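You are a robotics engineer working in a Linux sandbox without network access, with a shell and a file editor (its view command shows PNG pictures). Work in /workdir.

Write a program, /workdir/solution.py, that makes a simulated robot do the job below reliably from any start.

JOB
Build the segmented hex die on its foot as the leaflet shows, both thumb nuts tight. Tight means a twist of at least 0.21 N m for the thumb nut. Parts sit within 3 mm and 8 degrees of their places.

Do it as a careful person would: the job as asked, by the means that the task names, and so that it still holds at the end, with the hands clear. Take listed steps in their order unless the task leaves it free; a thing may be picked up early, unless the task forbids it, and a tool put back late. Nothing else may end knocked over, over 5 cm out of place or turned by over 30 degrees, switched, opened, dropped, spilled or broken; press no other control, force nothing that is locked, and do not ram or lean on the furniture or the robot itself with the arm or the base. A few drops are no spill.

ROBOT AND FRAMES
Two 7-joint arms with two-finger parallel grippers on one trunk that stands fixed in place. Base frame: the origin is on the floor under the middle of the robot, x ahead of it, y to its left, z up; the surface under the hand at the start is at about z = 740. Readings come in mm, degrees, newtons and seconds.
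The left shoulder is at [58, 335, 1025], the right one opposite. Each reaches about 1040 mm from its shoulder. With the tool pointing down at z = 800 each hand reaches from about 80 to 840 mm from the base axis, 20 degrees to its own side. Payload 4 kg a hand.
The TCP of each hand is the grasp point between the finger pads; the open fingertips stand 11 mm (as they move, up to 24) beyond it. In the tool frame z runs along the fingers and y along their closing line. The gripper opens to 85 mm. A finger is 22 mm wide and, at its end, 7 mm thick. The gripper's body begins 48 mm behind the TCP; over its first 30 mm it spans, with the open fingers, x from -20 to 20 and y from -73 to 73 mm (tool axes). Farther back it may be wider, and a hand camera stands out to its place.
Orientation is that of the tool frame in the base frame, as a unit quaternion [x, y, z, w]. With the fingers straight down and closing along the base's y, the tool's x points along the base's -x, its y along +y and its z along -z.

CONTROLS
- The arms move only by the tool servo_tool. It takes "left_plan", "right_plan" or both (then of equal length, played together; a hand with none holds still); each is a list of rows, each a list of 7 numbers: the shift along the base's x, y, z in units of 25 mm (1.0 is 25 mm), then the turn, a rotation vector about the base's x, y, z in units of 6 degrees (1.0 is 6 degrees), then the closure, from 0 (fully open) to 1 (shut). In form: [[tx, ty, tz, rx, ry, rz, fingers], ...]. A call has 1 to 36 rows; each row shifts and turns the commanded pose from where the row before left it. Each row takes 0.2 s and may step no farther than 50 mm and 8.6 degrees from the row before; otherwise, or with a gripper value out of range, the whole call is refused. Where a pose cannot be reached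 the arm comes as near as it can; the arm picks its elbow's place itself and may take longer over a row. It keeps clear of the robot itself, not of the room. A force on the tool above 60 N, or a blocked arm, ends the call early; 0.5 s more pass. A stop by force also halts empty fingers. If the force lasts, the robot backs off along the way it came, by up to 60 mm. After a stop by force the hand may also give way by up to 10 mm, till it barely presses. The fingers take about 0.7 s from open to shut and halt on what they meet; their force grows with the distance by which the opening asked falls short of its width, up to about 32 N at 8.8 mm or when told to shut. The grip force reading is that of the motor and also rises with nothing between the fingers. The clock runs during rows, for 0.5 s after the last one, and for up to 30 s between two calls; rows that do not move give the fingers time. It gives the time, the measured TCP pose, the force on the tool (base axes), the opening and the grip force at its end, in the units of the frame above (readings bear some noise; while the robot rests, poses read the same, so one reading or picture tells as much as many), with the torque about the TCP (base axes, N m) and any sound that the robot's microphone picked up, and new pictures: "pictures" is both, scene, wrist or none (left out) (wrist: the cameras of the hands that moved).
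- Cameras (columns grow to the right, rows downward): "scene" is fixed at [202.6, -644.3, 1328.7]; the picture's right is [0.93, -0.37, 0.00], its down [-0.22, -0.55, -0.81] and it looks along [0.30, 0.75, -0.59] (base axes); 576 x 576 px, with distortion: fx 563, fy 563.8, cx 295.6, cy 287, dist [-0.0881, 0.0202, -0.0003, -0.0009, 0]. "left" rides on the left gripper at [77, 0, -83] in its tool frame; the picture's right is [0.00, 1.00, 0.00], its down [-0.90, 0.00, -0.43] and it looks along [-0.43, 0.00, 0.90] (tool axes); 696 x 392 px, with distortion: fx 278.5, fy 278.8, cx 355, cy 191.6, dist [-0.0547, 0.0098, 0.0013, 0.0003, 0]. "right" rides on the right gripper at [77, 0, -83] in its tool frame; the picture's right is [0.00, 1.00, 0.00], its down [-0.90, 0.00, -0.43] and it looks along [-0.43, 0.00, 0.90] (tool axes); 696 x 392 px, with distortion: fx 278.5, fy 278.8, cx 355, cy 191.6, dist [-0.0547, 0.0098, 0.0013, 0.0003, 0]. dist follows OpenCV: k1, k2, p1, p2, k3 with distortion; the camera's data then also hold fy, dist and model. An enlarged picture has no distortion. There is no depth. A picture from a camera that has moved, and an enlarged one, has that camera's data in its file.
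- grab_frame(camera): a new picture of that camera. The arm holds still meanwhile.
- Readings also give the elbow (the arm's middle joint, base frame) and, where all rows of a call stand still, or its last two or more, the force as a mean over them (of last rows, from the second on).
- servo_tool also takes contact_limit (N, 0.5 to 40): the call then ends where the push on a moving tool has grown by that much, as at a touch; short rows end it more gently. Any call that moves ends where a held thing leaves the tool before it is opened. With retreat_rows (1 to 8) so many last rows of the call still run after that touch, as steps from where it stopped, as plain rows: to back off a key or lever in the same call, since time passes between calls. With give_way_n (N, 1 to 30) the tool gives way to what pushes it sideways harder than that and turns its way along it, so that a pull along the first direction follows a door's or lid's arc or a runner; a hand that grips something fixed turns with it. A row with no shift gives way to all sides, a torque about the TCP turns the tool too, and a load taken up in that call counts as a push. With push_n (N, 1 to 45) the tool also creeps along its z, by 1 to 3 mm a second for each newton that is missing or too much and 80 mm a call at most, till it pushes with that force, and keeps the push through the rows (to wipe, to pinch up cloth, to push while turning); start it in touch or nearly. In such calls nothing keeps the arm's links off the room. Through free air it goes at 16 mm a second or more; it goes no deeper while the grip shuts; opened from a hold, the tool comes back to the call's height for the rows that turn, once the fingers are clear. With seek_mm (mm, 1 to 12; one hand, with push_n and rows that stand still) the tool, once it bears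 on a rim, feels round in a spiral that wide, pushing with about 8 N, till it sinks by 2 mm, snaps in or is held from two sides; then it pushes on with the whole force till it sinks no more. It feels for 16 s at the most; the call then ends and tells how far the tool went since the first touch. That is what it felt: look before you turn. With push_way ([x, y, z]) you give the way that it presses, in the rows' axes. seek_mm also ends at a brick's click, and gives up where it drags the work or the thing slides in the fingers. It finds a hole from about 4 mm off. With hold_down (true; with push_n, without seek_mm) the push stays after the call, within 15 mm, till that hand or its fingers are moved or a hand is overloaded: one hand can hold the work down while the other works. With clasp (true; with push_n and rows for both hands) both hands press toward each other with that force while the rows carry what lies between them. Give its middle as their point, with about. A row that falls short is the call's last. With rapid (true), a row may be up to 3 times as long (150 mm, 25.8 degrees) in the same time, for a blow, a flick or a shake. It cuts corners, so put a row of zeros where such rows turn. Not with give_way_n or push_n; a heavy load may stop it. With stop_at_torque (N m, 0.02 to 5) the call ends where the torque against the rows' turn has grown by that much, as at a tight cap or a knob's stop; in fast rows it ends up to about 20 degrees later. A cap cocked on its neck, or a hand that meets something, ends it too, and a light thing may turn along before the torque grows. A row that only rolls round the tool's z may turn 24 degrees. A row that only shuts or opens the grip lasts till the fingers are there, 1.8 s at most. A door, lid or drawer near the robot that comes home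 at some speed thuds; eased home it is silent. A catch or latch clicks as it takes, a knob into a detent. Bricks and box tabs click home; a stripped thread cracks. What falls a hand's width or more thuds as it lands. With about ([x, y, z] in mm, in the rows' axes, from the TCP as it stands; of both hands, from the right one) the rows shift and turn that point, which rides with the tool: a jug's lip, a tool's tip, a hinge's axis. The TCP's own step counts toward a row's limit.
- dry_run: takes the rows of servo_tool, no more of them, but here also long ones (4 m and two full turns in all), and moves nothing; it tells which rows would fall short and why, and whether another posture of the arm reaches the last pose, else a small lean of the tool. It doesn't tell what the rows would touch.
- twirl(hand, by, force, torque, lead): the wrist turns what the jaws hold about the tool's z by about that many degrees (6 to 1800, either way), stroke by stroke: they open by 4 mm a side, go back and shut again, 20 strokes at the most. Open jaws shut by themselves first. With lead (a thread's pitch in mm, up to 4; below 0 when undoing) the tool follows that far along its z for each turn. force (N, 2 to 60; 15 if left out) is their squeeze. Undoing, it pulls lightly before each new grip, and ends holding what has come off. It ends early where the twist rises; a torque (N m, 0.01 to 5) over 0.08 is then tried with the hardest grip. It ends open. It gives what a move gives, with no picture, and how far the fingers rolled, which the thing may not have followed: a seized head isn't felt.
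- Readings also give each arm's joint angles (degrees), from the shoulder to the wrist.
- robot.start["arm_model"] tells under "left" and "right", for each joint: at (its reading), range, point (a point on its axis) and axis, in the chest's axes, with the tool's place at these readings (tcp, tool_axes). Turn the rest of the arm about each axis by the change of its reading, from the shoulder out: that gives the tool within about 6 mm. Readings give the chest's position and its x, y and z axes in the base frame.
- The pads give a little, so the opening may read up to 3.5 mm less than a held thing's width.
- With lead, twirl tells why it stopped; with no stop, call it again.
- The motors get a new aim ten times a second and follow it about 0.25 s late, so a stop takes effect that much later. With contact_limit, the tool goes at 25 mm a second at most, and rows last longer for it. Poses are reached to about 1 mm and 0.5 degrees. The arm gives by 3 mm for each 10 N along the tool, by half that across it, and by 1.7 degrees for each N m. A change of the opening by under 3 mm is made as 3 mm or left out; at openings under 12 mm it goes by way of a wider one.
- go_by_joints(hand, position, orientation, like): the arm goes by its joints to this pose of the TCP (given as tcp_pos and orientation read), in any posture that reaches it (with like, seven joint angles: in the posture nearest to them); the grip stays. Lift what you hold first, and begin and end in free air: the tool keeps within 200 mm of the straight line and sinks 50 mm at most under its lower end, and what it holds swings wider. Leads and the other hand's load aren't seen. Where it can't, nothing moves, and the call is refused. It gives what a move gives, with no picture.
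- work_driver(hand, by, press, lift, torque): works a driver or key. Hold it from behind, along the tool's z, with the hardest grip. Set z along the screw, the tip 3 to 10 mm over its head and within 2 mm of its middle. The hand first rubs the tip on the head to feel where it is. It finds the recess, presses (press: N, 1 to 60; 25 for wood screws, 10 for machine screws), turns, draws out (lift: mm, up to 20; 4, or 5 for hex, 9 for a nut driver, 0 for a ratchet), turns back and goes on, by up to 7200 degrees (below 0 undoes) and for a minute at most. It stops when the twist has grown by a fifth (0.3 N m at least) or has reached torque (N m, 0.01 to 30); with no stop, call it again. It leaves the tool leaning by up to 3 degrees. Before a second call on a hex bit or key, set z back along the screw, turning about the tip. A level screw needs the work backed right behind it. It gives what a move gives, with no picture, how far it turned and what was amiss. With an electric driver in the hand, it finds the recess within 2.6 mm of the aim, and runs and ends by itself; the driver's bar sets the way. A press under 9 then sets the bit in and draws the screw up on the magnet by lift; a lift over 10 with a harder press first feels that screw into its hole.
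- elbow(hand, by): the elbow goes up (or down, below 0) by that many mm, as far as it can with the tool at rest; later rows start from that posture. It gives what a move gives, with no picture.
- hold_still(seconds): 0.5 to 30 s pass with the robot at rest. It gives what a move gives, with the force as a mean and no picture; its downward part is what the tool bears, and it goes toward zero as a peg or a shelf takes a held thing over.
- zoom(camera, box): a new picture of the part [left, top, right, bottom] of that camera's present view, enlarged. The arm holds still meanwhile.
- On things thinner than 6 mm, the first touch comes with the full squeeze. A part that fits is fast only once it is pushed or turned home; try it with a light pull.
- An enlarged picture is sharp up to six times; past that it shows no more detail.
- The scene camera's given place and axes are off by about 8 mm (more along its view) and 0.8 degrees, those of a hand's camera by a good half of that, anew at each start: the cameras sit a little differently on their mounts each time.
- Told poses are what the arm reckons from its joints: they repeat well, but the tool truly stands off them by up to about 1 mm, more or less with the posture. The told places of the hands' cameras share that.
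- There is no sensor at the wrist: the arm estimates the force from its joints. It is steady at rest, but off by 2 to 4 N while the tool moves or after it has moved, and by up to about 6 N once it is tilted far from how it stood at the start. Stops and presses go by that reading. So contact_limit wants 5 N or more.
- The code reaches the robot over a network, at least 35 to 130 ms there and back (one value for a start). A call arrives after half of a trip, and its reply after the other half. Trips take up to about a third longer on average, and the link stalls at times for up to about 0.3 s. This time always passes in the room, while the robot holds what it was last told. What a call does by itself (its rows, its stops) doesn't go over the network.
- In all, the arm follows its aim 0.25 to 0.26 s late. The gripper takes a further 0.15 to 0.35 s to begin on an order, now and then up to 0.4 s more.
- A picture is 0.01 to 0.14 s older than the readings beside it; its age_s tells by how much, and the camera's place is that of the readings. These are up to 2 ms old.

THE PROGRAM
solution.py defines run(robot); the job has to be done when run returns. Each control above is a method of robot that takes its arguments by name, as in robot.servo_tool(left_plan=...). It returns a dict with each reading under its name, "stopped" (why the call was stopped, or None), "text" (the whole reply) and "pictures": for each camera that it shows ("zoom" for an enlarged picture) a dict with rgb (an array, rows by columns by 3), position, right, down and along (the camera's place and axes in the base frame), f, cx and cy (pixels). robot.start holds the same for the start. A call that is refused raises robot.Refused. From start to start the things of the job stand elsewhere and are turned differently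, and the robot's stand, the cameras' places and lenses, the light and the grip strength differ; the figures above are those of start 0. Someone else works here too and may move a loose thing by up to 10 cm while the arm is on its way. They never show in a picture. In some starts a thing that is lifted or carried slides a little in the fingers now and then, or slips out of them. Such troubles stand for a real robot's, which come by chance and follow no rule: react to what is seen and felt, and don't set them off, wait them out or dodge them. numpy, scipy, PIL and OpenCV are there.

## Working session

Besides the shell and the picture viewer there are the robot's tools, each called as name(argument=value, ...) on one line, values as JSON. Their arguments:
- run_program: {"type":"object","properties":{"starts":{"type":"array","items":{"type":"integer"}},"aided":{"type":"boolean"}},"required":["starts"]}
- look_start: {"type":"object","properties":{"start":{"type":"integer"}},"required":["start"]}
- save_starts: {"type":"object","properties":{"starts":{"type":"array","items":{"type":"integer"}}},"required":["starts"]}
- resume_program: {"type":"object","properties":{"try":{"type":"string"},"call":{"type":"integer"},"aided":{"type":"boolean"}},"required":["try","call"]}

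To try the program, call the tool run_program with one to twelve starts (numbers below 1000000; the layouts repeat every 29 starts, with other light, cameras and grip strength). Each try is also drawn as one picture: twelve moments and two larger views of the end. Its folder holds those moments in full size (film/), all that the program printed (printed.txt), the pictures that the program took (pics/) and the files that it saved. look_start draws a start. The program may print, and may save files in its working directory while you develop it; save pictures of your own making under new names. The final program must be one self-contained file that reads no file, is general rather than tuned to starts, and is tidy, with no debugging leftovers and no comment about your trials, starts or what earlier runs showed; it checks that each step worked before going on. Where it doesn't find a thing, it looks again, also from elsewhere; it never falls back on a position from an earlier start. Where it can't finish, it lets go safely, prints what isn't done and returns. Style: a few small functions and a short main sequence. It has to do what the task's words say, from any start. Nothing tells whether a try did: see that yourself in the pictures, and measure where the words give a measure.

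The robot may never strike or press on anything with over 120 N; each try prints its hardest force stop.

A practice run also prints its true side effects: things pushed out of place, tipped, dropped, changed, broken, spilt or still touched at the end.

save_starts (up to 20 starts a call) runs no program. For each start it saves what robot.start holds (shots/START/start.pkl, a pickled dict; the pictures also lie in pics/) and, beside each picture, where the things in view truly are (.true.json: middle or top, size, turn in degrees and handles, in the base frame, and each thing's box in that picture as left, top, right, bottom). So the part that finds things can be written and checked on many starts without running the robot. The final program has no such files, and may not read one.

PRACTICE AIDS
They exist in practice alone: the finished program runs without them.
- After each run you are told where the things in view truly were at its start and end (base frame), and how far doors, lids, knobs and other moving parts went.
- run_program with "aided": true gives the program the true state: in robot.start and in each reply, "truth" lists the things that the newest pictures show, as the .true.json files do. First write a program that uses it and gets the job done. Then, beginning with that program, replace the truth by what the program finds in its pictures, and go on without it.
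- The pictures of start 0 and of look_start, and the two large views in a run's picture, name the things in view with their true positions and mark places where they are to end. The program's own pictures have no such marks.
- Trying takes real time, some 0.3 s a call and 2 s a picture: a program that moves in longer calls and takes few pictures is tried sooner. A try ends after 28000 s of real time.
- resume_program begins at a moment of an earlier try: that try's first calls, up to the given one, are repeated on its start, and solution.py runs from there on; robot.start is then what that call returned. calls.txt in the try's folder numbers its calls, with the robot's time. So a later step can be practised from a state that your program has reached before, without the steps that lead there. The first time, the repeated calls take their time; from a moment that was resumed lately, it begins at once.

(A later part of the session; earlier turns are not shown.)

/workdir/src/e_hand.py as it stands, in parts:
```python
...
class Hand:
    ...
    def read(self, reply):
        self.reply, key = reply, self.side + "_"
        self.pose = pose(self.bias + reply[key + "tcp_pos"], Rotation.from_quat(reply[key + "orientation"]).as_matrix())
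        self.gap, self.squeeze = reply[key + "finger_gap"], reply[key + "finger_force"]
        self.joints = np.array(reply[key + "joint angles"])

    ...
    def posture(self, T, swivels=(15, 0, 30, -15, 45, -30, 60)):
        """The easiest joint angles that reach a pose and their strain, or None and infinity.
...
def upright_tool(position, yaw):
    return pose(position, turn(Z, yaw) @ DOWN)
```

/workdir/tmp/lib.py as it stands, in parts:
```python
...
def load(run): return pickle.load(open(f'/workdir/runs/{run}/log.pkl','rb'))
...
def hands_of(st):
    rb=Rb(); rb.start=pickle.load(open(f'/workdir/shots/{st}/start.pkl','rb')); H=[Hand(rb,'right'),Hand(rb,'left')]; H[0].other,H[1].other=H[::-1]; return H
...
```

```bash
cd /workdir; cat src/e_hand.py
```

```text
# ---------------------------------------------------------------- the arms

UPPER_ARM, FOREARM, WRIST = 420.8, 314.3, 309.5
DOWN = np.diag([-1.0, 1.0, -1.0])
TOOL_AT_ZERO = np.diag([-1.0, -1.0, 1.0])
FULL_GAP, EMPTY_GAP = 85, 4
MOST_ROWS = 36


class Trouble(Exception):
    """A step did not go as meant."""


class Lost(Trouble):
    """A part is nowhere to be found."""


class Hand:
    def __init__(self, robot, side):
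        self.robot, self.side, self.sign = robot, side, 1 if side == "left" else -1
        model = robot.start["arm_model"][side]
        self.chest = pose(robot.start["chest position"], np.array(robot.start["chest axes"]).T)
        self.shoulder = np.array(model["point"][1])
        self.limits = np.array(model["range"])
        self.signs = np.array([-self.sign, 1, self.sign, 1, self.sign, 1, self.sign])
        self.mount, self.bias, self.closure = NOMINAL_MOUNT, np.zeros(3), 0.0
        self.lens, self.load, self.other = robot.start["pictures"][side], None, None
        self.offsets, self.shunned = [], []
        self.read(robot.start)
        self.aim = self.pose

    def read(self, reply):
        self.reply, key = reply, self.side + "_"
        self.pose = pose(self.bias + reply[key + "tcp_pos"], Rotation.from_quat(reply[key + "orientation"]).as_matrix())
        self.gap, self.squeeze = reply[key + "finger_gap"], reply[key + "finger_force"]
        self.joints = np.array(reply[key + "joint angles"])

    def call(self, control, goal, **arguments):
        """Runs a control that should bring the tool to a goal; tells why it was stopped, if it was."""
        try:
            self.read(getattr(self.robot, control)(**arguments))
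        except self.robot.Refused as refusal:
            return f"refused, {refusal}"
        stopped = self.reply["stopped"] or ("out of reach" if "out of reach" in self.reply["text"] else None)
        self.aim = self.pose if stopped else goal
        if stopped == "out of reach":
            self.shunned.append(goal)
        if stopped and "left the tool" in stopped:
            self.read(self.robot.hold_still(seconds=1.5))
        if self.load and self.gap < EMPTY_GAP:
            name, self.load = self.load.part.name, None
            raise Trouble(f"the {name} has left the fingers")
        return stopped

    def chain(self, joints):
        """The tool's pose, the elbow and the wrist at these joint angles."""
        q = joints * self.signs
        upper = turn(Z, q[0]) @ turn(Y, q[1])
        lower = upper @ turn(Z, q[2]) @ turn(Y, q[3])
        tool = lower @ turn(Z, q[4]) @ turn(Y, q[5]) @ turn(Z, q[6]) @ TOOL_AT_ZERO
        elbow = self.shoulder + UPPER_ARM * upper[:, 2]
        wrist = elbow + FOREARM * lower[:, 2]
        return self.chest @ pose(wrist + WRIST * tool[:, 2], tool), *moved(self.chest, [elbow, wrist])

    def posture(self, T, swivels=(15, 0, 30, -15, 45, -30, 60)):
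        """The easiest joint angles that reach a pose and their strain, or None and infinity.

        The arm keeps away from the other shoulder, and poses near those that have failed count as strained.
        """
        failures = sum((np.abs(T - failed)[:3] < [0.3, 0.3, 0.3, 40]).all() for failed in self.shunned)
        T = inverse(self.chest) @ T
        span = T[:3, 3] - WRIST * T[:3, 2] - self.shoulder
        length, axis = np.linalg.norm(span), unit(span)
        best, least = None, np.inf
        if not 270 < length < UPPER_ARM + FOREARM - 8:
            return best, least
        along = (length ** 2 + UPPER_ARM ** 2 - FOREARM ** 2) / (2 * length)
        for swivel in swivels:
            out = turn(axis, -self.sign * swivel) @ unit(Z - axis * axis[2])
            elbow = axis * along + out * np.sqrt(UPPER_ARM ** 2 - along ** 2)
            q, frame = [], np.eye(3)
            for limb in (elbow, span - elbow, T[:3, 2]):
                x, y, z = frame.T @ unit(limb)
                q += [np.degrees(np.arctan2(y, x)), np.degrees(np.arccos(np.clip(z, -1, 1)))]
                frame = frame @ turn(Z, q[-2]) @ turn(Y, q[-1])
            roll = frame.T @ T[:3, :3] @ TOOL_AT_ZERO
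            joints = np.r_[q, np.degrees(np.arctan2(roll[1, 0], roll[0, 0]))] * self.signs
            room = np.minimum(joints - self.limits[:, 0], self.limits[:, 1] - joints).min()
            strain = abs(swivel - 15) / 60 + max(0, 25 - room) / 8 + max(0, 25 - q[5]) / 8 + 4 * failures
            limbs = self.shoulder + [elbow, (elbow + span) / 2, span, span + WRIST / 2 * T[:3, 2]]
            spacing = np.linalg.norm((limbs - self.other.shoulder)[:, :2], axis=1).min()
            if room > 7 and spacing > 220 and strain < least:
                best, least = joints, strain
        return best, least

    def line(self, T, step=25, via=(), **options):
        """Moves straight to a pose, or by way of some others; tells why it was stopped, if it was."""
        rows = []
        for start, end in itertools.pairwise([self.aim, *via, T]):
            shift, rotation = end[:3, 3] - start[:3, 3], rotvec(end[:3, :3] @ start[:3, :3].T)
            count = int(np.ceil(max(np.linalg.norm(shift) / step, np.linalg.norm(rotation) / 7, 0.1)))
            rows += [[*map(float, shift / count / 25), *map(float, rotation / count / 6), self.closure]] * count
        for first in range(0, len(rows), MOST_ROWS):
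            stopped = self.call("servo_tool", T, **{self.side + "_plan": rows[first:first + MOST_ROWS]}, **options)
            if stopped:
                return stopped
        return None

    def move(self, T, step=25):
        """Moves straight through free air."""
        stopped = self.line(T, step)
        if stopped:
            raise Trouble(f"the {self.side} hand was stopped: {stopped}")

    def feel(self, T, limit=6, step=2):
        """Moves gently toward a pose, till it meets something; tells how far it fell short."""
        way = unit(T[:3, 3] - self.aim[:3, 3])
        if "row's line" in (self.line(T, step, contact_limit=limit) or ""):
            self.aim = shifted(T, way * (way @ (self.pose[:3, 3] - T[:3, 3])))
        return apart(T, self.pose)[0]

    def roll(self, degrees, sink=0, **options):
        """Turns the tool about its own z and moves along it; tells why it was stopped, if it was."""
        count, axis = int(np.ceil(abs(degrees) / 24)), self.aim[:3, 2]
        row = [*map(float, axis * sink / count / 25), *map(float, axis * degrees / count / 6), self.closure]
        return self.call("servo_tool", self.aim @ pose(sink * Z, turn(Z, degrees)),
                         **{self.side + "_plan": [row] * count}, **options)

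    def jump(self, T, joints):
        """Goes to a pose by the joints; tells whether the arm found a way."""
        stopped = self.call("go_by_joints", T, hand=self.side, position=(T[:3, 3] - self.bias).tolist(),
                            orientation=Rotation.from_matrix(T[:3, :3]).as_quat().tolist(), like=joints.tolist())
        if stopped and not stopped.startswith("refused"):
            raise Trouble(f"the {self.side} arm was stopped: {stopped}")
        return not stopped

    def jaws(self, gap):
        closure = float(np.clip(1 - gap / FULL_GAP, 0, 1))
        if closure != self.closure:
            self.closure = closure
            self.line(self.aim)

    def outline(self):
        """Points all over the hand and what it holds, in the tool's frame."""
        points = tool_points(round(self.gap))
        return np.r_[points, self.load.skin] if self.load else points

    def view(self, point, span):
        """An enlarged picture about a point, `span` mm high there."""
        lens, seen = self.lens, moved(inverse(self.pose @ self.mount), point)
        size = np.array(lens["rgb"].shape[1::-1])
        half = size / 2 * np.clip(lens["f"] * span / seen[2] / size[1], 1 / 6, 1)
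        middle = np.clip(seen[:2] / seen[2] * lens["f"] + [lens["cx"], lens["cy"]], half, size - half)
        box = np.round(np.r_[middle - half, middle + half]).astype(int).tolist()
        picture = self.robot.zoom(camera=self.side, box=box)["pictures"]["zoom"]
        axes = np.array([picture["right"], picture["down"], picture["along"]]).T
        rotation = Rotation.from_matrix(axes @ CAMERA_AXES.T).as_matrix()
        told = self.bias + picture["position"] - rotation @ NOMINAL_MOUNT[:3, 3]
        self.offsets.append(self.pose[:3, 3] - told)
        return View(picture, pose(told + np.mean(self.offsets[:8], 0), rotation), self.mount, self.gap)


def upright_tool(position, yaw):
    return pose(position, turn(Z, yaw) @ DOWN)
```

```bash
cd /workdir; cat src/f_plan.py
```

```text
# ---------------------------------------------------------------- planning grips

BODY = np.array([[[-20, -76, -95], [20, 76, -48]], [[-43, -43, -260], [43, 43, -82]],
                 [[-57, -18, -123], [-31, 18, -83]], [[30, -24, -125], [101, 24, -82]],
                 [[30, -46, -166], [82, 46, -145]], [[-50, -50, -360], [50, 50, -260]]])
PAD_HALF, PAD_LENGTH = 11, 37
SPARE_GAP = 8


def box_points(box, spacing):
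    axes = [np.linspace(low, high, int(np.ceil((high - low) / spacing)) + 1) for low, high in box.T]
    points = np.stack(np.meshgrid(*axes), -1).reshape(-1, 3)
    return points[((points == box[0]) | (points == box[1])).any(1)]


@functools.lru_cache(None)
def tool_points(gap):
    """Points all over the hand, in the tool's frame."""
    fingers = [box_points(box, 4 if k % 5 < 2 else 9) for k, box in enumerate(finger_boxes(gap))]
    return np.concatenate(fingers + [box_points(box + [[-3], [3]], 14) for box in BODY])


def clearance(heights, T, points):
    """How far the points, moved by a pose, stay over a height map."""
    points = moved(T, points)
    return (points[:, 2] - height_at(heights, points)).min()


def way_out(tool):
    """The steepest direction in which open jaws leave what lies between them."""
    return unit(Z - tool[:3, 1] * tool[2, 1])


@functools.lru_cache(None)
def pinch(part, azimuth):
    """The width of a part between the jaws, the points that they touch on either side, and their middle."""
    closing = turn(Z, azimuth) @ Y
    shape, sides, extremes = part.shape, [], []
    for way in (closing, -closing):
        short = (shape.points @ way).max() - shape.points @ way
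        facing = np.maximum(shape.first @ way, shape.second @ way) > 0.96
        sides.append(shape.points[(short < 0.35) | facing & (short < 1.6) & (not part.round)])
        extremes.append(shape.points[short < 0.35].mean(0))
    return round(float(np.ptp(shape.points @ closing)), 1), sides, sum(extremes) / 2 * [1, 1, 0]


def grip(part, azimuth, pitch, height, depth):
    """The tool's pose in a part's frame, its tips `depth` beyond the point at `height` on the line of touch."""
    width, _, middle = pinch(part, azimuth)
    rotation = turn(Z, azimuth) @ turn(Y, pitch) @ DOWN
    return pose(middle + [0, 0, height] + rotation[:, 2] * (depth - tip_reach(width)), rotation)


def weakness(part, azimuth, G):
    """How poorly the pads hold a part: by how little they overlap it, and how far off its middle."""
    width, sides, _ = pinch(part, azimuth)
    worst = 0
    for side in sides:
        points = moved(inverse(G), side)
        behind = tip_reach(width) - points[:, 2]
        margins = np.minimum(PAD_HALF - np.abs(points[:, 0]), np.minimum(behind, PAD_LENGTH - behind))
        held = side[margins > 0]
        if len(held) < 3 or margins.max() < 1.2:
            return np.inf
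        span = np.ptp(held, axis=0).max()
        worst = max(worst, 3 / min(margins.max(), 5) + 8 / np.clip(span, 1, 16) + abs(held[:, 2].mean()) / 25)
    return worst


def room_to_take(heights, tool, width):
    """How far the hand stays over the obstacles as it comes in open and shuts."""
    open_points = tool_points(width + SPARE_GAP)
    return min(clearance(heights, tool, tool_points(width)), clearance(heights, tool, open_points),
               clearance(heights, shifted(tool, 12 * way_out(tool)), open_points))


def tilt_of(tool):
    return angle_between(tool[:3, 2], -Z)


class Move:
    """A way to take a thing: its pose, the tool's pose in its frame, and how it may be set down on the way."""

    def __init__(self, cost, T, G, width, downs=(), floor=False):
        self.cost, self.T, self.G, self.width, self.downs, self.floor = cost, T, G, width, downs, floor
        self.hand = self.joints = None


def both_ways(part, azimuth):
    """A pinch, and the same from the other side if the part's symmetry does not give that."""
    return (azimuth, azimuth + 180)[:1 + len(part.spins) % 2]


def building_grips(thing, heights):
    """The grips from which a thing can be built in straight away."""
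    part, moves = thing.part, []
    for T, (rank, tip) in itertools.product(part.alike(thing.pose), enumerate(part.tips)):
        for azimuth in both_ways(part, part.pinches[0]):
            G, width = grip(part, azimuth, 0, tip, 0), pinch(part, azimuth)[0]
            if tilt_of(T @ G) < 40 and room_to_take(heights, T @ G, width) > 0.8:
                moves.append(Move(rank + 2 * abs((T @ G)[2, 1]), T, G, width))
    return moves


def turning_grips(thing, heights):
    """The grips from which a thing can be set down upright or, failing that, nearer to it or somewhere else."""
    part, moves = thing.part, []
    for T, azimuth in itertools.product(part.alike(thing.pose)[::1 + part.round], part.pinches):
        lying = -T[2, :3]
        landings = [(0, -Z), (2, turn(Z, azimuth) @ X), (2, turn(Z, azimuth) @ -X)] if T[2, 2] < -0.5 else [(0, -Z)]
        closing = T[:3, :3] @ turn(Z, azimuth) @ Y
        if abs(closing[2]) > 0.65 or part.flips and T[2, 2] < -0.5:
            continue
        slanted = abs(closing[2]) > 0.2
        if not slanted:
            T = pose(T[:3, 3], aligning(closing, closing * [1, 1, 0]) @ T[:3, :3])
        for azimuth, pitch in itertools.product(both_ways(part, azimuth), range(-180, 180, 5)):
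            if tilt_of(T @ grip(part, azimuth, pitch, 0, 0)) > 50:
                continue
            width = pinch(part, azimuth)[0]
            for height, depth in itertools.product(np.linspace(-part.half, part.half, 3 if part.round else 9), (9, 5)):
                tool = T @ grip(part, azimuth, pitch, height, depth)
                lift = max(0, 0.5 - room_to_take(heights, tool, width))
                G = inverse(T) @ shifted(tool, lift * way_out(tool) / way_out(tool)[2])
                cost = weakness(part, azimuth, G) + tilt_of(tool) / 100 + 10 * slanted * abs(closing[2])
                for extra, down in landings + [(4, lying)] if cost < np.inf else ():
                    landed = landing_pose(part, down) @ G
                    room = moved(landed, tool_points(width))[:, 2].min()
                    if room > (-2.4 if down is lying else 1.5) and tilt_of(landed) < 76:
                        floor = room_to_take(heights, T @ G, width) < 0.6 and weakness(part, azimuth, G) > 1.9
                        cost += extra + tilt_of(landed) / 100 + 1 / max(room, 1.5)
                        moves.append(Move(cost, T, G, width, (down, lying), floor))
                        break
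    return sorted(moves, key=lambda move: move.cost)


def landing_pose(part, down):
    """A part's pose on a floor through the origin, with one of its own directions pointing down."""
    rotation = aligning(down, -Z)
    return pose([0, 0, -(part.shape.points @ rotation[2]).min()], rotation)


def room_over(heights, level):
    """A map of the distance to the nearest thing that is higher than a level."""
    return cv2.distanceTransform((heights < level).astype(np.uint8), cv2.DIST_L2, 5)


def free_spots(bench, heights, radius):
    """Places on the board with this much room around them."""
    spots = moved(bench.foot, list(itertools.product(range(-260, 261, 20), range(-108, 109, 18), [BOARD_Z])))
    return spots[height_at(room_over(heights, spots[0, 2] + 1), spots) > radius]


def plan_landing(bench, heights, hand, part, G, down, start, fall=4):
    """The tool's pose for setting a held part down on the board, from `fall` over it at the most, or None."""
    landed, options = landing_pose(part, down) @ G, []
    points = tool_points(round(np.ptp(moved(inverse(G), part.skin)[:, 1])) + SPARE_GAP)
    short = max(0, 1.5 - moved(landed, points)[:, 2].min())
    if short > fall:
        return None
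    spots = free_spots(bench, heights, part.shape.radius + 22)
    ranks = np.linalg.norm(spots - hand.chain(start)[0][:3, 3], axis=1)
    if down[2] > -0.9:
        ranks -= 4 * np.minimum(height_at(room_over(heights, bench.foot[2, 3] + 20), spots), 150)
    for spot in spots[np.argsort(ranks)]:
        for yaw in range(0, 360, 30):
            tool = pose(spot + short * Z, turn(Z, yaw)) @ landed
            if clearance(heights, tool, points) > 1:
                joints, strain = hand.posture(tool)
                if joints is not None and hand.posture(shifted(tool, [0, 0, 70]))[0] is not None:
                    options.append((strain + np.abs(joints - start).sum() / 200, len(options), tool))
        if len(options) > 60:
            break
    return min(options)[2] if options else None


def build_poses(part, place, G):
    """The tool's poses for building a part in, where the fingers keep off the studs."""
    tools = [place @ spin @ G for spin in part.spins]
    if part in (P_RING, P_WASHER):
        tools = [tool for tool in tools if abs(tool[:3, 1] @ place[:3, 0]) < 0.6]
    return tools


def plan_move(bench, hands, thing, place):
    """The easiest way to take a thing toward its place with one of the hands, or None."""
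    heights, options = widened(bench.obstacles(but=thing), 2), []

    def reached(moves):
        for move, (rank, hand) in itertools.product(moves, enumerate(hands)):
            tool = move.T @ move.G
            joints, strain = hand.posture(tool)
            if joints is not None and hand.posture(shifted(tool, 60 * way_out(tool)))[0] is not None:
                move = copy.copy(move)
                move.hand, move.joints = hand, joints
                move.cost += rank + strain + np.abs(joints - hand.joints).sum() / 600
                yield move

    ends = {}
    for move in reached(building_grips(thing, heights)):
        key = move.hand, move.G.tobytes()
        if key not in ends:
            ends[key] = [move.hand.posture(tool) for tool in build_poses(thing.part, place, move.G)]
        move.cost += min(strain + (np.abs(joints - move.joints).sum() / 400 if strain < np.inf else 0)
                         for joints, strain in ends[key])
        if move.cost < np.inf:
            options.append(move)
    if options:
        return min(options, key=lambda move: move.cost)
    for move in sorted(itertools.islice(reached(turning_grips(thing, heights)), 80), key=lambda move: move.cost)[::4]:
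        if plan_landing(bench, heights, move.hand, thing.part, move.G, move.downs[0], move.joints) is not None:
            move.cost += 10
            return move
    return None
```

```bash
cd /workdir; cat src/d_bench.py; cat tmp/lib.py; cat tmp/dbg.py
```

```text
# ---------------------------------------------------------------- what lies where

MAP_CORNER, MAP_SIZE = np.array([-100, -1000]), (1300, 2000)
FIXTURES = [(0, 0, *BOARD_HALF, BOARD_Z), (-240, 88, 5, 29, -16), (-160, 88, 5, 29, -16),
            (0, 0, 46, 49, -16), (0, 0, 74, 24, -16), (0, 0, 66, 40, 0)]
AROUND = np.array([[1, 1, 0], [-1, 1, 0], [-1, -1, 0], [1, -1, 0]])
PATCH = 72
LOOSE = np.array([4, 4, 2, 8, 8, 12.0])


class Thing:
    def __init__(self, part, place, evidence=0.0, share=0.0):
        self.part, self.pose, self.evidence, self.share = part, place, evidence, share

    @property
    def centre(self):
        return self.pose[:3, 3]

    @property
    def skin(self):
        return moved(self.pose, self.part.skin)

    def overlaps(self, other):
        if np.linalg.norm(self.centre - other.centre) > self.part.shape.radius + other.part.shape.radius:
            return False
        return any(b.part.encloses(moved(inverse(b.pose), a.centre + (a.skin - a.centre) * scale)).any()
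                   for a, b in ((self, other), (other, self)) for scale in (0.2, 0.5, 0.8))


def paint(heights, points):
    """Raises a height map, within the points' outline, to the highest of them."""
    cells = np.rint((points[:, :2] - MAP_CORNER) * 8).astype(np.int32)[:, ::-1]
    low, high = np.maximum(cells.min(0) // 8, 0), cells.max(0) // 8 + 2
    window = heights[low[1]:high[1], low[0]:high[0]]
    if window.size:
        outline = cv2.convexHull((cells - low * 8).astype(np.int32))
        inside = cv2.fillConvexPoly(np.zeros(window.shape, np.uint8), outline, 1, shift=3) > 0
        window[inside] = np.maximum(window[inside], points[:, 2].max())


def map_cells(points):
    return np.rint(points[..., :2]).astype(np.int32) @ np.array([MAP_SIZE[1], 1], np.int32)


def height_at(heights, points):
    return heights.take(map_cells(points[..., :2] - MAP_CORNER), mode="clip")


def widened(heights, margin):
    """A height map with all that stands on it made wider, or narrower, by a margin."""
    return (cv2.dilate if margin > 0 else cv2.erode)(heights, np.ones((2 * abs(margin) + 1,) * 2))


def settled(floor, part, rotation, places):
    """The centres at which a part, turned so, rests on a height map over these places."""
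    points = part.skin @ rotation.T
    points = points[(points[:, 2] < points[:, 2].min() + 26) & (part.normals @ rotation[2] < 0)]
    under = floor.take(map_cells(places[:, :2] - MAP_CORNER) + map_cells(points)[:, None], mode="clip")
    return np.c_[places[:, :2], (under - points[:, 2:].astype(np.float32)).max(0)]


def best_views(views, point, count=3):
    """The views that hold a point farthest inside their frames."""
    margins = [np.minimum(view.project(point), view.size - view.project(point)).min() / view.scale(point)
               for view in views]
    return [views[k] for k in np.argsort(margins)[::-1][:count] if margins[k] > 0]


def guesses(floor, rests, views, centre, patches, choose=best_views):
    """Coarse poses at which parts may lie, within some square patches about a centre; the likeliest first.

    `rests` holds, for each part, groups of turns to try.
    """
    found, cells = [], np.arange(1.5, PATCH, 3) - PATCH / 2
    grid = np.dstack(np.meshgrid(cells, cells, [0])).reshape(-1, 3)
    for view in views:
        view.map_edges(centre)
    for i, j in itertools.product(*(np.arange(count) - (count - 1) / 2 for count in patches)):
        middle = centre + [PATCH * i, PATCH * j, 0]
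        near = choose(views, middle)
        for part in rests if near else ():
            for rotations in rests[part]:
                centres = [settled(floor, part, rotation, grid + middle) for rotation in rotations]
                scores = np.array([sweep(part.shape, *rest, near) for rest in zip(rotations, centres)]) / len(near)
                best = scores.max(0).reshape(len(cells), -1)
                for k in np.flatnonzero((best == widened(best, 3)) & (best > 7)):
                    n = scores[:, k].argmax()
                    found.append(Thing(part, pose(centres[n][k], rotations[n]), scores[n, k]))
    return sorted(found, key=lambda thing: -thing.evidence)


def locate(part, height, views, centre, patches, slack):
    """The best fit of a large thing that stands at about a given height."""
    floor, found = np.full(MAP_SIZE, height, np.float32), [Thing(part, None)]
    for guess in guesses(floor, {part: part.rests}, views, centre, patches, lambda views, _: views)[:4]:
        place = fit(part.shape, guess.pose, views, np.array(slack), (4, 4, 3, 2.5) + COARSE)
        found.append(Thing(part, place, *support(part.shape, place, views)))
    return max(found, key=lambda thing: thing.evidence)


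class Bench:
    """The foot on its board, the leaflet, the loose parts and those built in."""

    def __init__(self, foot):
        self.foot, self.loose, self.built, self.tightened = foot, [], {}, set()
        self.leaflet = None  #D
        self.ground = np.full(MAP_SIZE, foot[2, 3] + TABLE_Z, np.float32)
        for x, y, half_x, half_y, top in FIXTURES:
            paint(self.ground, moved(foot, AROUND * [half_x, half_y, 0] + [x, y, top]))
        self.fixed, self.inset = self.ground.copy(), widened(self.ground, -4)
        for x in (-STUD_X, STUD_X):
            paint(self.fixed, moved(foot, stud(x).corners(7, 37)))
            paint(self.fixed, moved(foot, stud(x).corners(4.5, STUD_TOP)))

    def stand_leaflet(self, panel):
        """Takes the leaflet, and the room behind its front, as an obstacle."""
        self.leaflet = panel  #D
        for x in np.arange(-LEAFLET_HALF[0], LEAFLET_HALF[0], 2):
            edge = moved(panel, [[x, LEAFLET_HALF[1] + 3, 1], [x, -LEAFLET_HALF[1] - 3, 1]])
            paint(self.fixed, np.r_[edge, edge - 200 * unit(panel[:3, 2] * [1, 1, 0])])

    def place(self, step):
        return self.foot @ PLACES[step][1]

    def steps_left(self):
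        return [step for step in range(len(PLACES)) if step not in self.built]

    def wanted(self, part):
        return part.count - sum(thing.part is part for thing in self.built.values())

    def likely(self, part):
        """The best-seen loose things of a kind, as many as are still wanted."""
        things = sorted((thing for thing in self.loose if thing.part is part), key=lambda thing: -thing.evidence)
        return things[:self.wanted(part)]

    def misses(self, part):
        return len(self.likely(part)) < self.wanted(part)

    def forget(self, thing):
        """Drops what was taken to lie loose where this thing is."""
        self.loose = [other for other in self.loose if not thing.overlaps(other)]

    def obstacles(self, but=None):
        heights = self.fixed.copy()
        for thing in itertools.chain(self.built.values(), *map(self.likely, PARTS)):
            if thing is not but:
                paint(heights, thing.skin)
        return heights

    def hiders(self, but=None):
        return [(FOOT, self.foot)] + [(thing.part.shape, thing.pose) for thing in self.built.values()
                                      if thing is not but]

    def has_room(self, thing):
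        """Whether a pose keeps out of the board, the leaflet, the foot and what is built."""
        inner, core = thing.centre + (thing.skin - thing.centre) * 0.7, moved(thing.pose, thing.part.core)
        over_pocket = np.linalg.norm((inner - self.foot[:3, 3])[:, :2], axis=1) < 24
        return ((inner[:, 2] + 2 + 8 * over_pocket > height_at(self.inset, inner)).all()
                and height_at(self.fixed, thing.centre) < self.foot[2, 3] + 100
                and sum(shape.contains(moved(inverse(T), core)).mean() for shape, T in self.hiders()) < 0.15)

    def refined(self, thing, views):
        shape, views = thing.part.shape, best_views(views, thing.centre)
        others = self.hiders() if np.linalg.norm(thing.centre - self.foot[:3, 3]) < 150 else ()
        place = fit(shape, thing.pose, views, LOOSE, COARSE[1:], others)
        evidence, share = support(shape, place, views, others)
        return Thing(thing.part, self.levelled(thing.part, place), evidence / max(len(views), 2), share)

    def levelled(self, part, place):
        """A pose made plumb or level if it nearly is, and then kept out of the ground."""
        axis = place[:3, 2]
        for straight in (Z * np.sign(axis[2]), axis * [1, 1, 0]):
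            if angle_between(axis, straight) < 4:
                place = pose(place[:3, 3], aligning(axis, straight) @ place[:3, :3])
                sunk = height_at(self.ground, place[:3, 3]) - moved(place, part.skin)[:, 2].min()
                return shifted(place, sunk * Z) if -1.5 < sunk < 2.5 else place
        return place

    def identify(self, views, centre, patches, fallen=None):
        """Finds the loose parts within some patches about a centre, in place of those known there.

        They are sought in their usual rests; a kind that has `fallen` is sought in all poses.
        """
        floor = (self.fixed if fallen else self.ground).copy()
        for thing in self.built.values():
            paint(floor, thing.skin)
        rests = {fallen: fallen.tumbles} if fallen else {part: part.rests for part in PARTS if self.wanted(part)}
        trials = [guess for guess in guesses(widened(floor, -2), rests, views, centre, patches)
                  if guess.evidence > 0.4 * guess.part.shape.radius and self.has_room(guess)]

        def within(thing, margin):
            return (np.abs(thing.centre - centre)[:2] < np.array(patches) * PATCH / 2 + margin).all()

        trials += [thing for thing in self.loose if within(thing, 25)]
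        found = []
        for thing in sorted((self.refined(trial, views) for trial in trials), key=lambda trial: -trial.evidence):
            if thing.share > 0.42 and self.has_room(thing) and not any(map(thing.overlaps, found)):
                found.append(thing)
        self.loose = found + [thing for thing in self.loose
                              if not within(thing, 0) and not any(map(thing.overlaps, found))]
        return found
import pickle, glob, time, sys, json
import os
for _f in sorted(glob.glob('/workdir/src/*.py')): exec(compile(open(_f).read(),_f,'exec'))
np.set_printoptions(precision=2,suppress=True,linewidth=200)
def load(run): return pickle.load(open(f'/workdir/runs/{run}/log.pkl','rb'))
def mkview(e,mount=None): return View(e['pic'],e['tool'],e['mount'] if mount is None else mount,e['gap'])
def mont(ims,name,cols=2):
    h,w=max(i.shape[0] for i in ims),max(i.shape[1] for i in ims); rows=(len(ims)+cols-1)//cols; o=np.zeros((rows*h,cols*w,3),np.uint8)
    for k,i in enumerate(ims): o[k//cols*h:k//cols*h+i.shape[0],k%cols*w:k%cols*w+i.shape[1]]=i
    cv2.imwrite(name,o[...,::-1])
def draw(v,items,sc=1,im=None,col=(255,0,0)):
    im=cv2.resize(v.rgb,None,fx=sc,fy=sc,interpolation=cv2.INTER_CUBIC) if im is None else im
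    for S,T in items:
        idx=v.shown(S,T)
        for u,w in v.project(moved(T,S.points[idx])): cv2.circle(im,(int(round((u+.5)*sc*4-2)),int(round((w+.5)*sc*4-2))),2,col,-1,cv2.LINE_AA,2)
    return im
def crop(v,im,p,mm,size=230):
    sc=im.shape[1]/v.rgb.shape[1]; u=(v.project(np.array(p,float))+.5)*sc-.5; k=size/(mm*v.scale(p)*sc)
    return cv2.warpAffine(im,np.array([[k,0,size/2-k*u[0]],[0,k,size/2-k*u[1]]]),(size,size),flags=cv2.INTER_CUBIC)
NAMES={'carbide segment':P_SEGMENT,'stress ring':P_RING,'hexagon setting bar':P_BAR,'face washer':P_WASHER,'clamp plate':P_PLATE,'thumb nut':P_NUT}
def tilt(T): return angle_between(T[:3,2],Z)
def match(th,truth):
    c=[t for t in truth if NAMES.get(t['name']) is th.part]; t=min(c,key=lambda t:np.linalg.norm(th.centre-t['centre'])); return t,np.linalg.norm(th.centre-t['centre'])
def views_of(run):
    out={}
    for e in load(run):
        if e['tag']=='view': out[e['call']]=e
    return out
def getview(run,e):
    rgb=cv2.imread(f"/workdir/runs/{run}/pics/{PICNO(run,e['call']):03d}_zoom.png")[...,::-1].copy()
    return View(dict(rgb=rgb,f=e['f'],cx=e['c'][0],cy=e['c'][1]),e['tool'],e['mount'],e['gap'])
def PICNO(run,call): return call
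def state(run,call=None):
    st=[e for e in load(run) if e['tag']=='state' and (call is None or e['call']<=call)][-1]; b=Bench(st['foot'])
    if st['leaflet'] is not None: b.stand_leaflet(st['leaflet'])
    b.loose=[Thing(PARTS[k],*r) for k,*r in st['loose']]; b.built={s:Thing(PARTS[k],*r) for s,(k,*r) in st['built'].items()}
    return b
def note(*a,**k): pass
def all_views(run,only=None):
    V=[e for e in load(run) if e['tag']=='view']; P=sorted(glob.glob(f'/workdir/runs/{run}/pics/*zoom.png'),key=lambda p:int(os.path.basename(p).split('_')[0])); out={}
    for e,p in zip(V,P):
        if only is None or only(e['call']):
            out[e['call']]=View(dict(rgb=cv2.imread(p)[...,::-1].copy(),f=e['f'],cx=e['c'][0],cy=e['c'][1]),e['tool'],e['mount'],e['gap']); out[e['call']].e=e
    return out
class Rb: pass
def hands_of(st):
    rb=Rb(); rb.start=pickle.load(open(f'/workdir/shots/{st}/start.pkl','rb')); H=[Hand(rb,'right'),Hand(rb,'left')]; H[0].other,H[1].other=H[::-1]; return H
def showplan(B,H,t,step=None):
    t0=time.process_time(); part=t.part; F=B.foot
    place=B.place(step if step is not None else [k for k,(q,p) in enumerate(PLACES) if q is part][0]); h=H[int(t.centre[1]>0)]; m=plan_move(B,[h,h.other],t,place)
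    if m is None: return print('   NO PLAN',part.name,t.centre,t.pose[2,:3],'%.1fs'%(time.process_time()-t0))
    tool=m.T@m.G; s='   %s %s down%s %s cost %.1f tilt %.0f cz %.2f w %.1f'%(part.name,t.centre-F[:3,3],-t.pose[2,:3],m.hand.side,m.cost,tilt_of(tool),tool[2,1],m.width)
    if m.downs:
        la=plan_landing(B,widened(B.obstacles(t),2),m.hand,part,m.G,m.downs[0],m.joints)
        s+=' -> down %s land %s axis %s tip %s'%(m.downs[0],la[:3,3]-F[:3,3],la[:3,2],moved(m.G,[0,0,tip_reach(m.width)]))
        h=m.hand; h.aim=h.pose=shifted(tool,45*way_out(tool)); h.joints=h.posture(h.aim)[0]; h.gap=m.width; h.load=Thing(part,inverse(m.G))
        out=[]; h.line=lambda T,step,via: out.extend(via+[T]); glide(h,shifted(la,22*Z),B.obstacles(t))
        s+=' path %d zmax %.0f'%(len(out),max(moved(T@h.load.pose,part.skin)[:,2].min() for T in out)-F[2,3]+24); h.load=None
    print(s,'%.1fs'%(time.process_time()-t0)); return m

import pickle, time, base64, traceback
np.set_printoptions(precision=2,suppress=True,linewidth=200)
NOTES=open('notes.txt','w'); LOG=[]; CALLS=[0]; T0=time.time(); STATE=None
def fmt(a):
    if isinstance(a,(float,np.floating)): return '%.2f'%a
    if isinstance(a,(tuple,list)): return '('+' '.join(map(fmt,a))+')'
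    return str(a)
def note(*a,draw=None):
    print('[%d]'%CALLS[0],*map(fmt,a),file=NOTES,flush=True)
    if draw:
        v,S,T=draw; im=v.rgb.copy()
        for u,w in v.project(moved(T,S.points[v.shown(S,T)])): cv2.circle(im,(int(u*4),int(w*4)),3,(255,0,0),-1,cv2.LINE_AA,2)
        cv2.imwrite('d%04d_%s.jpg'%(CALLS[0],a[0].replace(' ','')),im[...,::-1])
def things(ts): return [(PARTS.index(t.part),t.pose,t.evidence,t.share) for t in ts]
def snapshot(bench,hands,step,action):
    st=dict(call=CALLS[0],foot=bench.foot,leaflet=bench.leaflet,tightened=set(bench.tightened),action=action.__name__,loads=[things([h.load] if h.load else []) for h in hands],loose=things(bench.loose),built=dict(zip(bench.built,things(bench.built.values()))),hands=[(h.mount,h.bias,h.closure,h.aim,h.offsets[:8]) for h in hands])
    LOG.append(dict(tag='state',**st)); note('== step',step,action.__name__,'clock',hands[0].robot.last['clock'],'real %.0f cpu %.0f'%(time.time()-T0,time.process_time()))
    if time.time()-T0>CAP: raise Done
    return ORDER(bench,hands,step)
class Done(BaseException): pass
def ORDER(bench,hands,step): return step
CAP=6000
def restored(hands):
    if STATE is None: return None
    st=pickle.loads(base64.b64decode(STATE)); b=Bench(st['foot'])
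    if st['leaflet'] is not None: b.stand_leaflet(st['leaflet'])
    b.loose=[Thing(PARTS[k],*r) for k,*r in st['loose']]; b.built={s:Thing(PARTS[k],*r) for s,(k,*r) in st['built'].items()}
    for h,r in zip(hands,st['hands']): h.mount,h.bias,h.closure,h.aim,h.offsets=r; h.read(h.reply)
    for k,*r in st.get('astray',[]): b.loose.append(Thing(PARTS[k],*r))
    for h,l in zip(hands,st.get('loads',[])):
        for k,*r in l: h.load=Thing(PARTS[k],*r)
    b.tightened=st.get('tightened',set()); CALLS[0]=st['call']+2
    return b
class Proxy:
    def __init__(s,r):
        s.r=r; s.start=s.last=dict(r.start); s.Refused=r.Refused; s.f=open('trace.txt','w')
        if STATE: s.start['pictures']={c:r.grab_frame(camera=c)['pictures'][c] for c in ('left','right')}
    def __getattr__(s,n):
        def call(**k):
            try: r=getattr(s.r,n)(**k)
            except s.r.Refused as e: note('REFUSED',n,e); raise
            CALLS[0]+=1
            if 'heard' in r.get('text',''): note('HEARD',[l for l in r['text'].split('\n') if 'heard' in l])
            if n not in('zoom','grab_frame','dry_run'):
                s.last=r; side=k.get('hand') or ('left' if 'left_plan' in k else 'right'); plan=np.array(k.get(side+'_plan',[[0]*7]))
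                s.f.write('%d %s %s rows%d d%s c%.2f %s -> %s F%s gap%.1f j%s %s\n'%(CALLS[0],n,side[0],len(plan),plan[:,:3].sum(0)*25,plan[-1,6],{a:b for a,b in k.items() if a not in(side+'_plan','hand','like','orientation')},r[side+'_tcp_pos'],r[side+'_contact_force'],r[side+'_finger_gap'],np.round(r[side+'_joint angles']).astype(int),r['stopped'] or ''))
                extra=[l for l in r['text'].split('\n') if not l.startswith(('left_','right_','clock','chest','stopped')) and 'joints allow' not in l]
                if extra: s.f.write('      '+' | '.join(extra)+'\n')
                s.f.flush()
            return r
        return call
_view=Hand.view
def _logged(self,point,span):
    v=_view(self,point,span)
    LOG.append(dict(tag='view',call=CALLS[0],side=self.side,f=v.focal,c=v.centre,tool=v.tool,mount=v.mount,gap=v.gap,point=point,load=self.load and (PARTS.index(self.load.part),self.load.pose,self.gap)))
    return v
Hand.view=_logged
_run=run
def run(robot):
    try: _run(Proxy(robot))
    except Done: pass
    except Exception: print(traceback.format_exc()[-700:])
    finally: pickle.dump(LOG,open('log.pkl','wb')); print('end real %.0f cpu %.0f calls %d mem %d'%(time.time()-T0,time.process_time(),CALLS[0],__import__('resource').getrusage(0).ru_maxrss/1024))
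```

```bash
cd /workdir; cat > tmp/t16.py <<'E'
exec(open('/workdir/tmp/lib.py').read())
H=hands_of(14)
print(H[0].limits, H[1].limits)
for z in (752,810,900,950):
  print('z',z)
  for x in range(100,800,40):
    row=''
    for y in range(560,-561,-40):
        ok=[any(h.posture(upright_tool([x,y,z],yaw))[0] is not None for yaw in range(0,360,90)) for h in H]
        row+=' '+'.RLB'[ok[0]+2*ok[1]]
    print('%4d'%x,row)
E
python tmp/t16.py; python - <<'E'
import json,glob
for s in sorted(glob.glob('/workdir/shots/*'),key=lambda p:int(p.split('/')[-1])):
    f=glob.glob(s+'/pics/*scene.true.json')
    if not f: continue
    t=json.load(open(f[0])); t=t if isinstance(t,list) else t.get('things',t)
    print(s.split('/')[-1],[(x['name'],x.get('middle') or x.get('centre') or x.get('top')) for x in t if 'foot' in x['name']])
E
```

```text
[[-175.  175.]
 [-126.  126.]
 [-175.  175.]
 [   2.  145.]
 [-175.  175.]
 [-117.  117.]
 [-175.  175.]] [[-175.  175.]
 [-126.  126.]
 [-175.  175.]
 [   2.  145.]
 [-175.  175.]
 [-117.  117.]
 [-175.  175.]]
z 752
 100  . . . . . . . . . . . . R B B B L . . . . . . . . . . . .
 140  . . . . . . . . . . . R R B B B L L . . . . . . . . . . .
 180  . . . . . . . . . . . R B B B B B L . . . . . . . . . . .
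 220  . . . . . . . . . . R R B B B B B L L . . . . . . . . . .
 260  L . . . . . . . R R R B B B B B B B L L . . . . . . . . R
 300  L L L . . . R R R R B B B B B B B B B L L L L . . . . R R
 340  L L L L L L B B B B B B B B B B B B B B B B L . R R R R R
 380  L L L L L L L B B B B B B B B B B B B B B B R R R R R R R
 420  L L L L L L L B B B B B B B B B B B B B B B R R R R R R R
 460  L L L L L L L L B B B B B B B B B B B B B R R R R R R R R
 500  L L L L L L L L B B B B B B B B B B B B B R R R R R R R R
 540  L L L L L L L L L B B B B B B B B B B B R R R R R R R R R
 580  L L L L L L L L L L B B B B B B B B B R R R R R R R R R R
 620  L L L L L L L L L L L B B B B B B B R R R R R R R R R R R
 660  L L L L L L L L L L L L B B B B R R R R R R R R R R R R R
 700  L L L L L L L L L L L L L L B R R R R R R R R R R R R R R
 740  L L L L L L L L L L L L L . . . R R R R R R R R R R R R R
 780  . . . . L L L L L . . . . . . . . . . . R R R R R R . . .
z 810
 100  . . . . . . . . . . . . R B B B L . . . . . . . . . . . .
 140  . . . . . . . . . . . R B B B B B L . . . . . . . . . . .
 180  . . . . . . . . . . . R B B B B B L . . . . . . . . . . .
 220  L . . . . . . . . . R B B B B B B L L . . . . . . . . . R
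 260  L L . . . . . . R R B B B B B B B B L L . . . . . . . R R
 300  L L L . . . R R R B B B B B B B B B B B L L L . . . R R R
 340  L L L L L L B B B B B B B B B B B B B B B B B R R R R R R
 380  L L L L L L L B B B B B B B B B B B B B B B R R R R R R R
 420  L L L L L L L B B B B B B B B B B B B B B B R R R R R R R
 460  L L L L L L L L B B B B B B B B B B B B B R R R R R R R R
 500  L L L L L L L L L B B B B B B B B B B B R R R R R R R R R
 540  L L L L L L L L L B B B B B B B B B B B R R R R R R R R R
 580  L L L L L L L L L L B B B B B B B B B R R R R R R R R R R
 620  L L L L L L L L L L L B B B B B B R R R R R R R R R R R R
 660  L L L L L L L L L L L L L B B B R R R R R R R R R R R R R
 700  L L L L L L L L L L L L L L R R R R R R R R R R R R R R R
 740  L L L L L L L L L L L L . . . . . R R R R R R R R R R R R
 780  . . . . . L L . . . . . . . . . . . . . . R R R R . . . .
z 900
 100  L . . . . . . . . . . L B B B B B R . . . . . . . . . . R
 140  L . . . . . . . . . . B B B B B B B . . . . . . . . . . R
 180  L L . . . . . . . . . B B B B B B B . . . . . . . . . R R
 220  L L L . . . . . . . B B B B B B B B B . . . . . . . R R R
 260  L L L L . . . . B B B B B B B B B B B B R . . . . R R R R
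 300  L L L L L L B B B B B B B B B B B B B B B B B R R R R R R
 340  L L L L L L L B B B B B B B B B B B B B B B R R R R R R R
 380  L L L L L L L B B B B B B B B B B B B B B B R R R R R R R
 420  L L L L L L L L B B B B B B B B B B B B B R R R R R R R R
 460  L L L L L L L L B B B B B B B B B B B B B R R R R R R R R
 500  L L L L L L L L L B B B B B B B B B B B R R R R R R R R R
 540  L L L L L L L L L L B B B B B B B B B R R R R R R R R R R
 580  L L L L L L L L L L L B B B B B B B R R R R R R R R R R R
 620  L L L L L L L L L L L L B B B B B R R R R R R R R R R R R
 660  L L L L L L L L L L L L L L B R R R R R R R R R R R R R R
 700  L L L L L L L L L L L L L . . R R R R R R R R R R R R R R
 740  . . L L L L L L L L L . . . . . . . R R R R R R R R R R .
 780  . . . . . . . . . . . . . . . . . . . . . . . . . . . . .
z 950
 100  L L . . . . . . . . L L B B B B B R R . . . . . . . . R R
 140  L L L . . . . . . L L B B B B B B B R . . . . . . . R R R
 180  L L L L . . . . . L L B B B B B B B R R . . . . . R R R R
 220  L L L L L L L L L L B B B B B B B B B R R R R R R R R R R
 260  L L L L L L L L B B B B B B B B B B B B R R R R R R R R R
 300  L L L L L L L B B B B B B B B B B B B B B B R R R R R R R
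 340  L L L L L L L B B B B B B B B B B B B B B B R R R R R R R
 380  L L L L L L L L B B B B B B B B B B B B B R R R R R R R R
 420  L L L L L L L L B B B B B B B B B B B B B R R R R R R R R
 460  L L L L L L L L L B B B B B B B B B B B R R R R R R R R R
 500  L L L L L L L L L L B B B B B B B B B R R R R R R R R R R
 540  L L L L L L L L L L B B B B B B B B R R R R R R R R R R R
 580  L L L L L L L L L L L B B B B B B R R R R R R R R R R R R
 620  L L L L L L L L L L L L L B B B R R R R R R R R R R R R R
 660  L L L L L L L L L L L L L L B R R R R R R R R R R R R R R
 700  L L L L L L L L L L L L . . . . R R R R R R R R R R R R R
 740  . . . L L L L L L . . . . . . . . . . . R R R R R R . . .
 780  . . . . . . . . . . . . . . . . . . . . . . . . . . . . .
0 [('die foot', [505.0, 60.0, 794.0])]
1 [('die foot', [405.0, -40.0, 794.0])]
2 [('die foot', [505.0, 10.0, 794.0])]
3 [('die foot', [405.0, -40.0, 794.0])]
4 [('die foot', [455.0, 60.0, 794.0])]
5 [('die foot', [555.0, -90.0, 794.0])]
6 [('die foot', [455.0, 60.0, 794.0])]
7 [('die foot', [455.0, -40.0, 794.0])]
8 [('die foot', [455.0, -90.0, 794.0])]
9 [('die foot', [405.0, -40.0, 794.0])]
10 [('die foot', [455.0, -90.0, 794.0])]
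11 [('die foot', [555.0, 60.0, 794.0])]
12 [('die foot', [455.0, -40.0, 794.0])]
13 [('die foot', [455.0, -40.0, 794.0])]
14 [('die foot', [405.0, 60.0, 794.0])]
15 [('die foot', [405.0, -140.0, 794.0])]
16 [('die foot', [405.0, -40.0, 794.0])]
17 [('die foot', [505.0, -140.0, 794.0])]
18 [('die foot', [505.0, 60.0, 794.0])]
19 [('die foot', [505.0, 10.0, 794.0])]
29 [('die foot', [505.0, 60.0, 794.0])]
30 [('die foot', [405.0, -40.0, 794.0])]
32 [('die foot', [405.0, -40.0, 794.0])]
33 [('die foot', [455.0, 60.0, 794.0])]
34 [('die foot', [555.0, -90.0, 794.0])]
37 [('die foot', [455.0, -90.0, 794.0])]
41 [('die foot', [455.0, -40.0, 794.0])]
```

```bash
cd /workdir; grep -n "TROUBLE\|MODE\|landed\|FORCE\|DROP\|drop\|HEARD\|shoved" runs/023_start33/notes.txt | head -60; tail -30 runs/023_start33/notes.txt; cat runs/023_start33/printed.txt | tail -30
```

```text
1:[0] MODE late
54:[163] dropped in 0.00
69:[191] dropped in 0.00
82:[211] TROUBLE the segment has turned in the fingers
86:[215] landed [-0.09 -0.04 -2.31] [ 454.48 -180.98  769.48] 44.63 [-0. -0. -1.]
96:[243] dropped in 0.00
108:[264] FORCED DROP stress ring over [ 1.79  2.03 63.02]
109:[265] TROUBLE forced drop of stress ring
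119:[309] FORCED DROP stress ring transit [26.09 -8.07 84.12]
120:[310] TROUBLE forced drop of stress ring
139:[377] FORCED DROP hex bar transit [ 20.09 -17.97 101.42]
140:[378] TROUBLE forced drop of hex bar
149:[401] FORCED DROP hex bar transit [ 18.19 -12.87 101.12]
150:[402] TROUBLE forced drop of hex bar
168:[448] FORCED DROP washer transit [ 4.19 14.53 94.02]
169:[449] TROUBLE forced drop of washer
178:[473] FORCED DROP washer over [-2.71  0.03 89.42]
179:[474] TROUBLE forced drop of washer
187:[494] FORCED DROP clamp plate transit [19.09 26.43 94.32]
188:[495] TROUBLE forced drop of clamp plate
194:[514] shoved clamp plate [524.54 121.9  755.98] [1. 0. 0.] [54.86 -1.39 -1.3 ]
195:[514] TROUBLE the clamp plate had to be pushed
212:[557] HEARD (heard: thud, thud, thud)
213:[557] FORCED DROP thumb nut transit [-17.41  29.33 100.12]
214:[558] TROUBLE forced drop of thumb nut
233:[628] landed [-0.6   0.27  0.88] [346.15 278.94 765.17] 25.48 [1. 0. 0.]
240:[646] landed [ 0.21 -0.2   1.18] [364.14 298.95 765.17] 14.60 [ 1.  0. -0.]
[557] HEARD (heard: thud, thud, thud)
[557] FORCED DROP thumb nut transit [-17.41  29.33 100.12]
[558] TROUBLE forced drop of thumb nut
[558] == step 10 recover clock 1303.20 real 3892 cpu 335
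[563] SITS NOT 10 thumb nut 0.10 [ 0.03 -0.46  8.01] 6.55
[567] around [454.31  59.02 760.48] ()
[567] == step 10 advance clock 1320.50 real 3925 cpu 339
[574] gone thumb nut [660.73 -79.18 754.4 ]
[579] around [660.73 -79.18 760.48] ((nut 0.45 [665 -41 755] 90) (nut 0.45 [690 -44 748] 64))
[585] gone thumb nut [665.42 -41.14 755.11]
[590] around [665.42 -41.14 760.48] ((nut 0.43 [659 -56 755] 85) (nut 0.45 [685 120 750] 84))
[594] gone thumb nut [684.79 119.72 749.55]
[599] around [684.79 119.72 760.48] ((nut 0.43 [686 101 752] 85))
[603] close thumb nut 0.45 [706.43 127.35 754.12] [-0.8   0.03 -0.6 ] None
[609] gone thumb nut [658.87 -56.31 754.63]
[613] around [658.87 -56.31 760.48] ()
[617] close thumb nut 0.58 [308.91 268.37 753.21] [0.97 0.24 0.  ] (left 16.65 ([1. 0. 0.] [1. 0. 0.]) False)
[620] last look (130.19 0.65) [ 0.03 -0.4   0.14]
[623] gripped 27.60 27.40 [-0.12 -0.52 -0.11] 25.00 43.60
[625] load 0.56 [ 0.85  0.14 -1.15] [-0.    0.48  0.26] (135.32 22.81 14.01 115.36)
[627] load 0.61 [-0.23  0.03  0.22] [-0.12 -0.55 -0.3 ] (156.38 135.56 135.55 135.69)
[628] landed [-0.6   0.27  0.88] [346.15 278.94 765.17] 25.48 [1. 0. 0.]
[630] == step 10 advance clock 1449.10 real 4141 cpu 349
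[635] close thumb nut 0.59 [344.33 279.02 765.18] [ 1.   -0.01 -0.  ] (left 16.47 ([ 1.  0. -0.] [ 1.  0. -0.]) False)
[638] last look (130.83 0.69) [-0.15 -0.17  0.14]
[641] gripped 27.60 27.40 [-0.3   0.08 -0.69] 15.00 44.00
[643] load 0.62 [ 0.98  0.19 -1.19] [-0.01 -0.4  -0.24] (144.06 125.43 126.12 125.98)
[645] load 0.64 [-0.48 -0.04  0.83] [0.04 0.49 0.34] (154.25 133.20 132.65 133.58)
[646] landed [ 0.21 -0.2   1.18] [364.14 298.95 765.17] 14.60 [ 1.  0. -0.]
[648] == step 10 advance clock 1481.50 real 4223 cpu 351
Trying again: the segment has turned in the fingers.
Trying again: forced drop of stress ring.
Trying again: forced drop of stress ring.
Trying again: forced drop of hex bar.
Trying again: forced drop of hex bar.
Trying again: forced drop of washer.
Trying again: forced drop of washer.
Trying again: forced drop of clamp plate.
Trying again: the clamp plate had to be pushed.
Trying again: forced drop of thumb nut.
end real 4223 cpu 351 calls 648 mem 321
```

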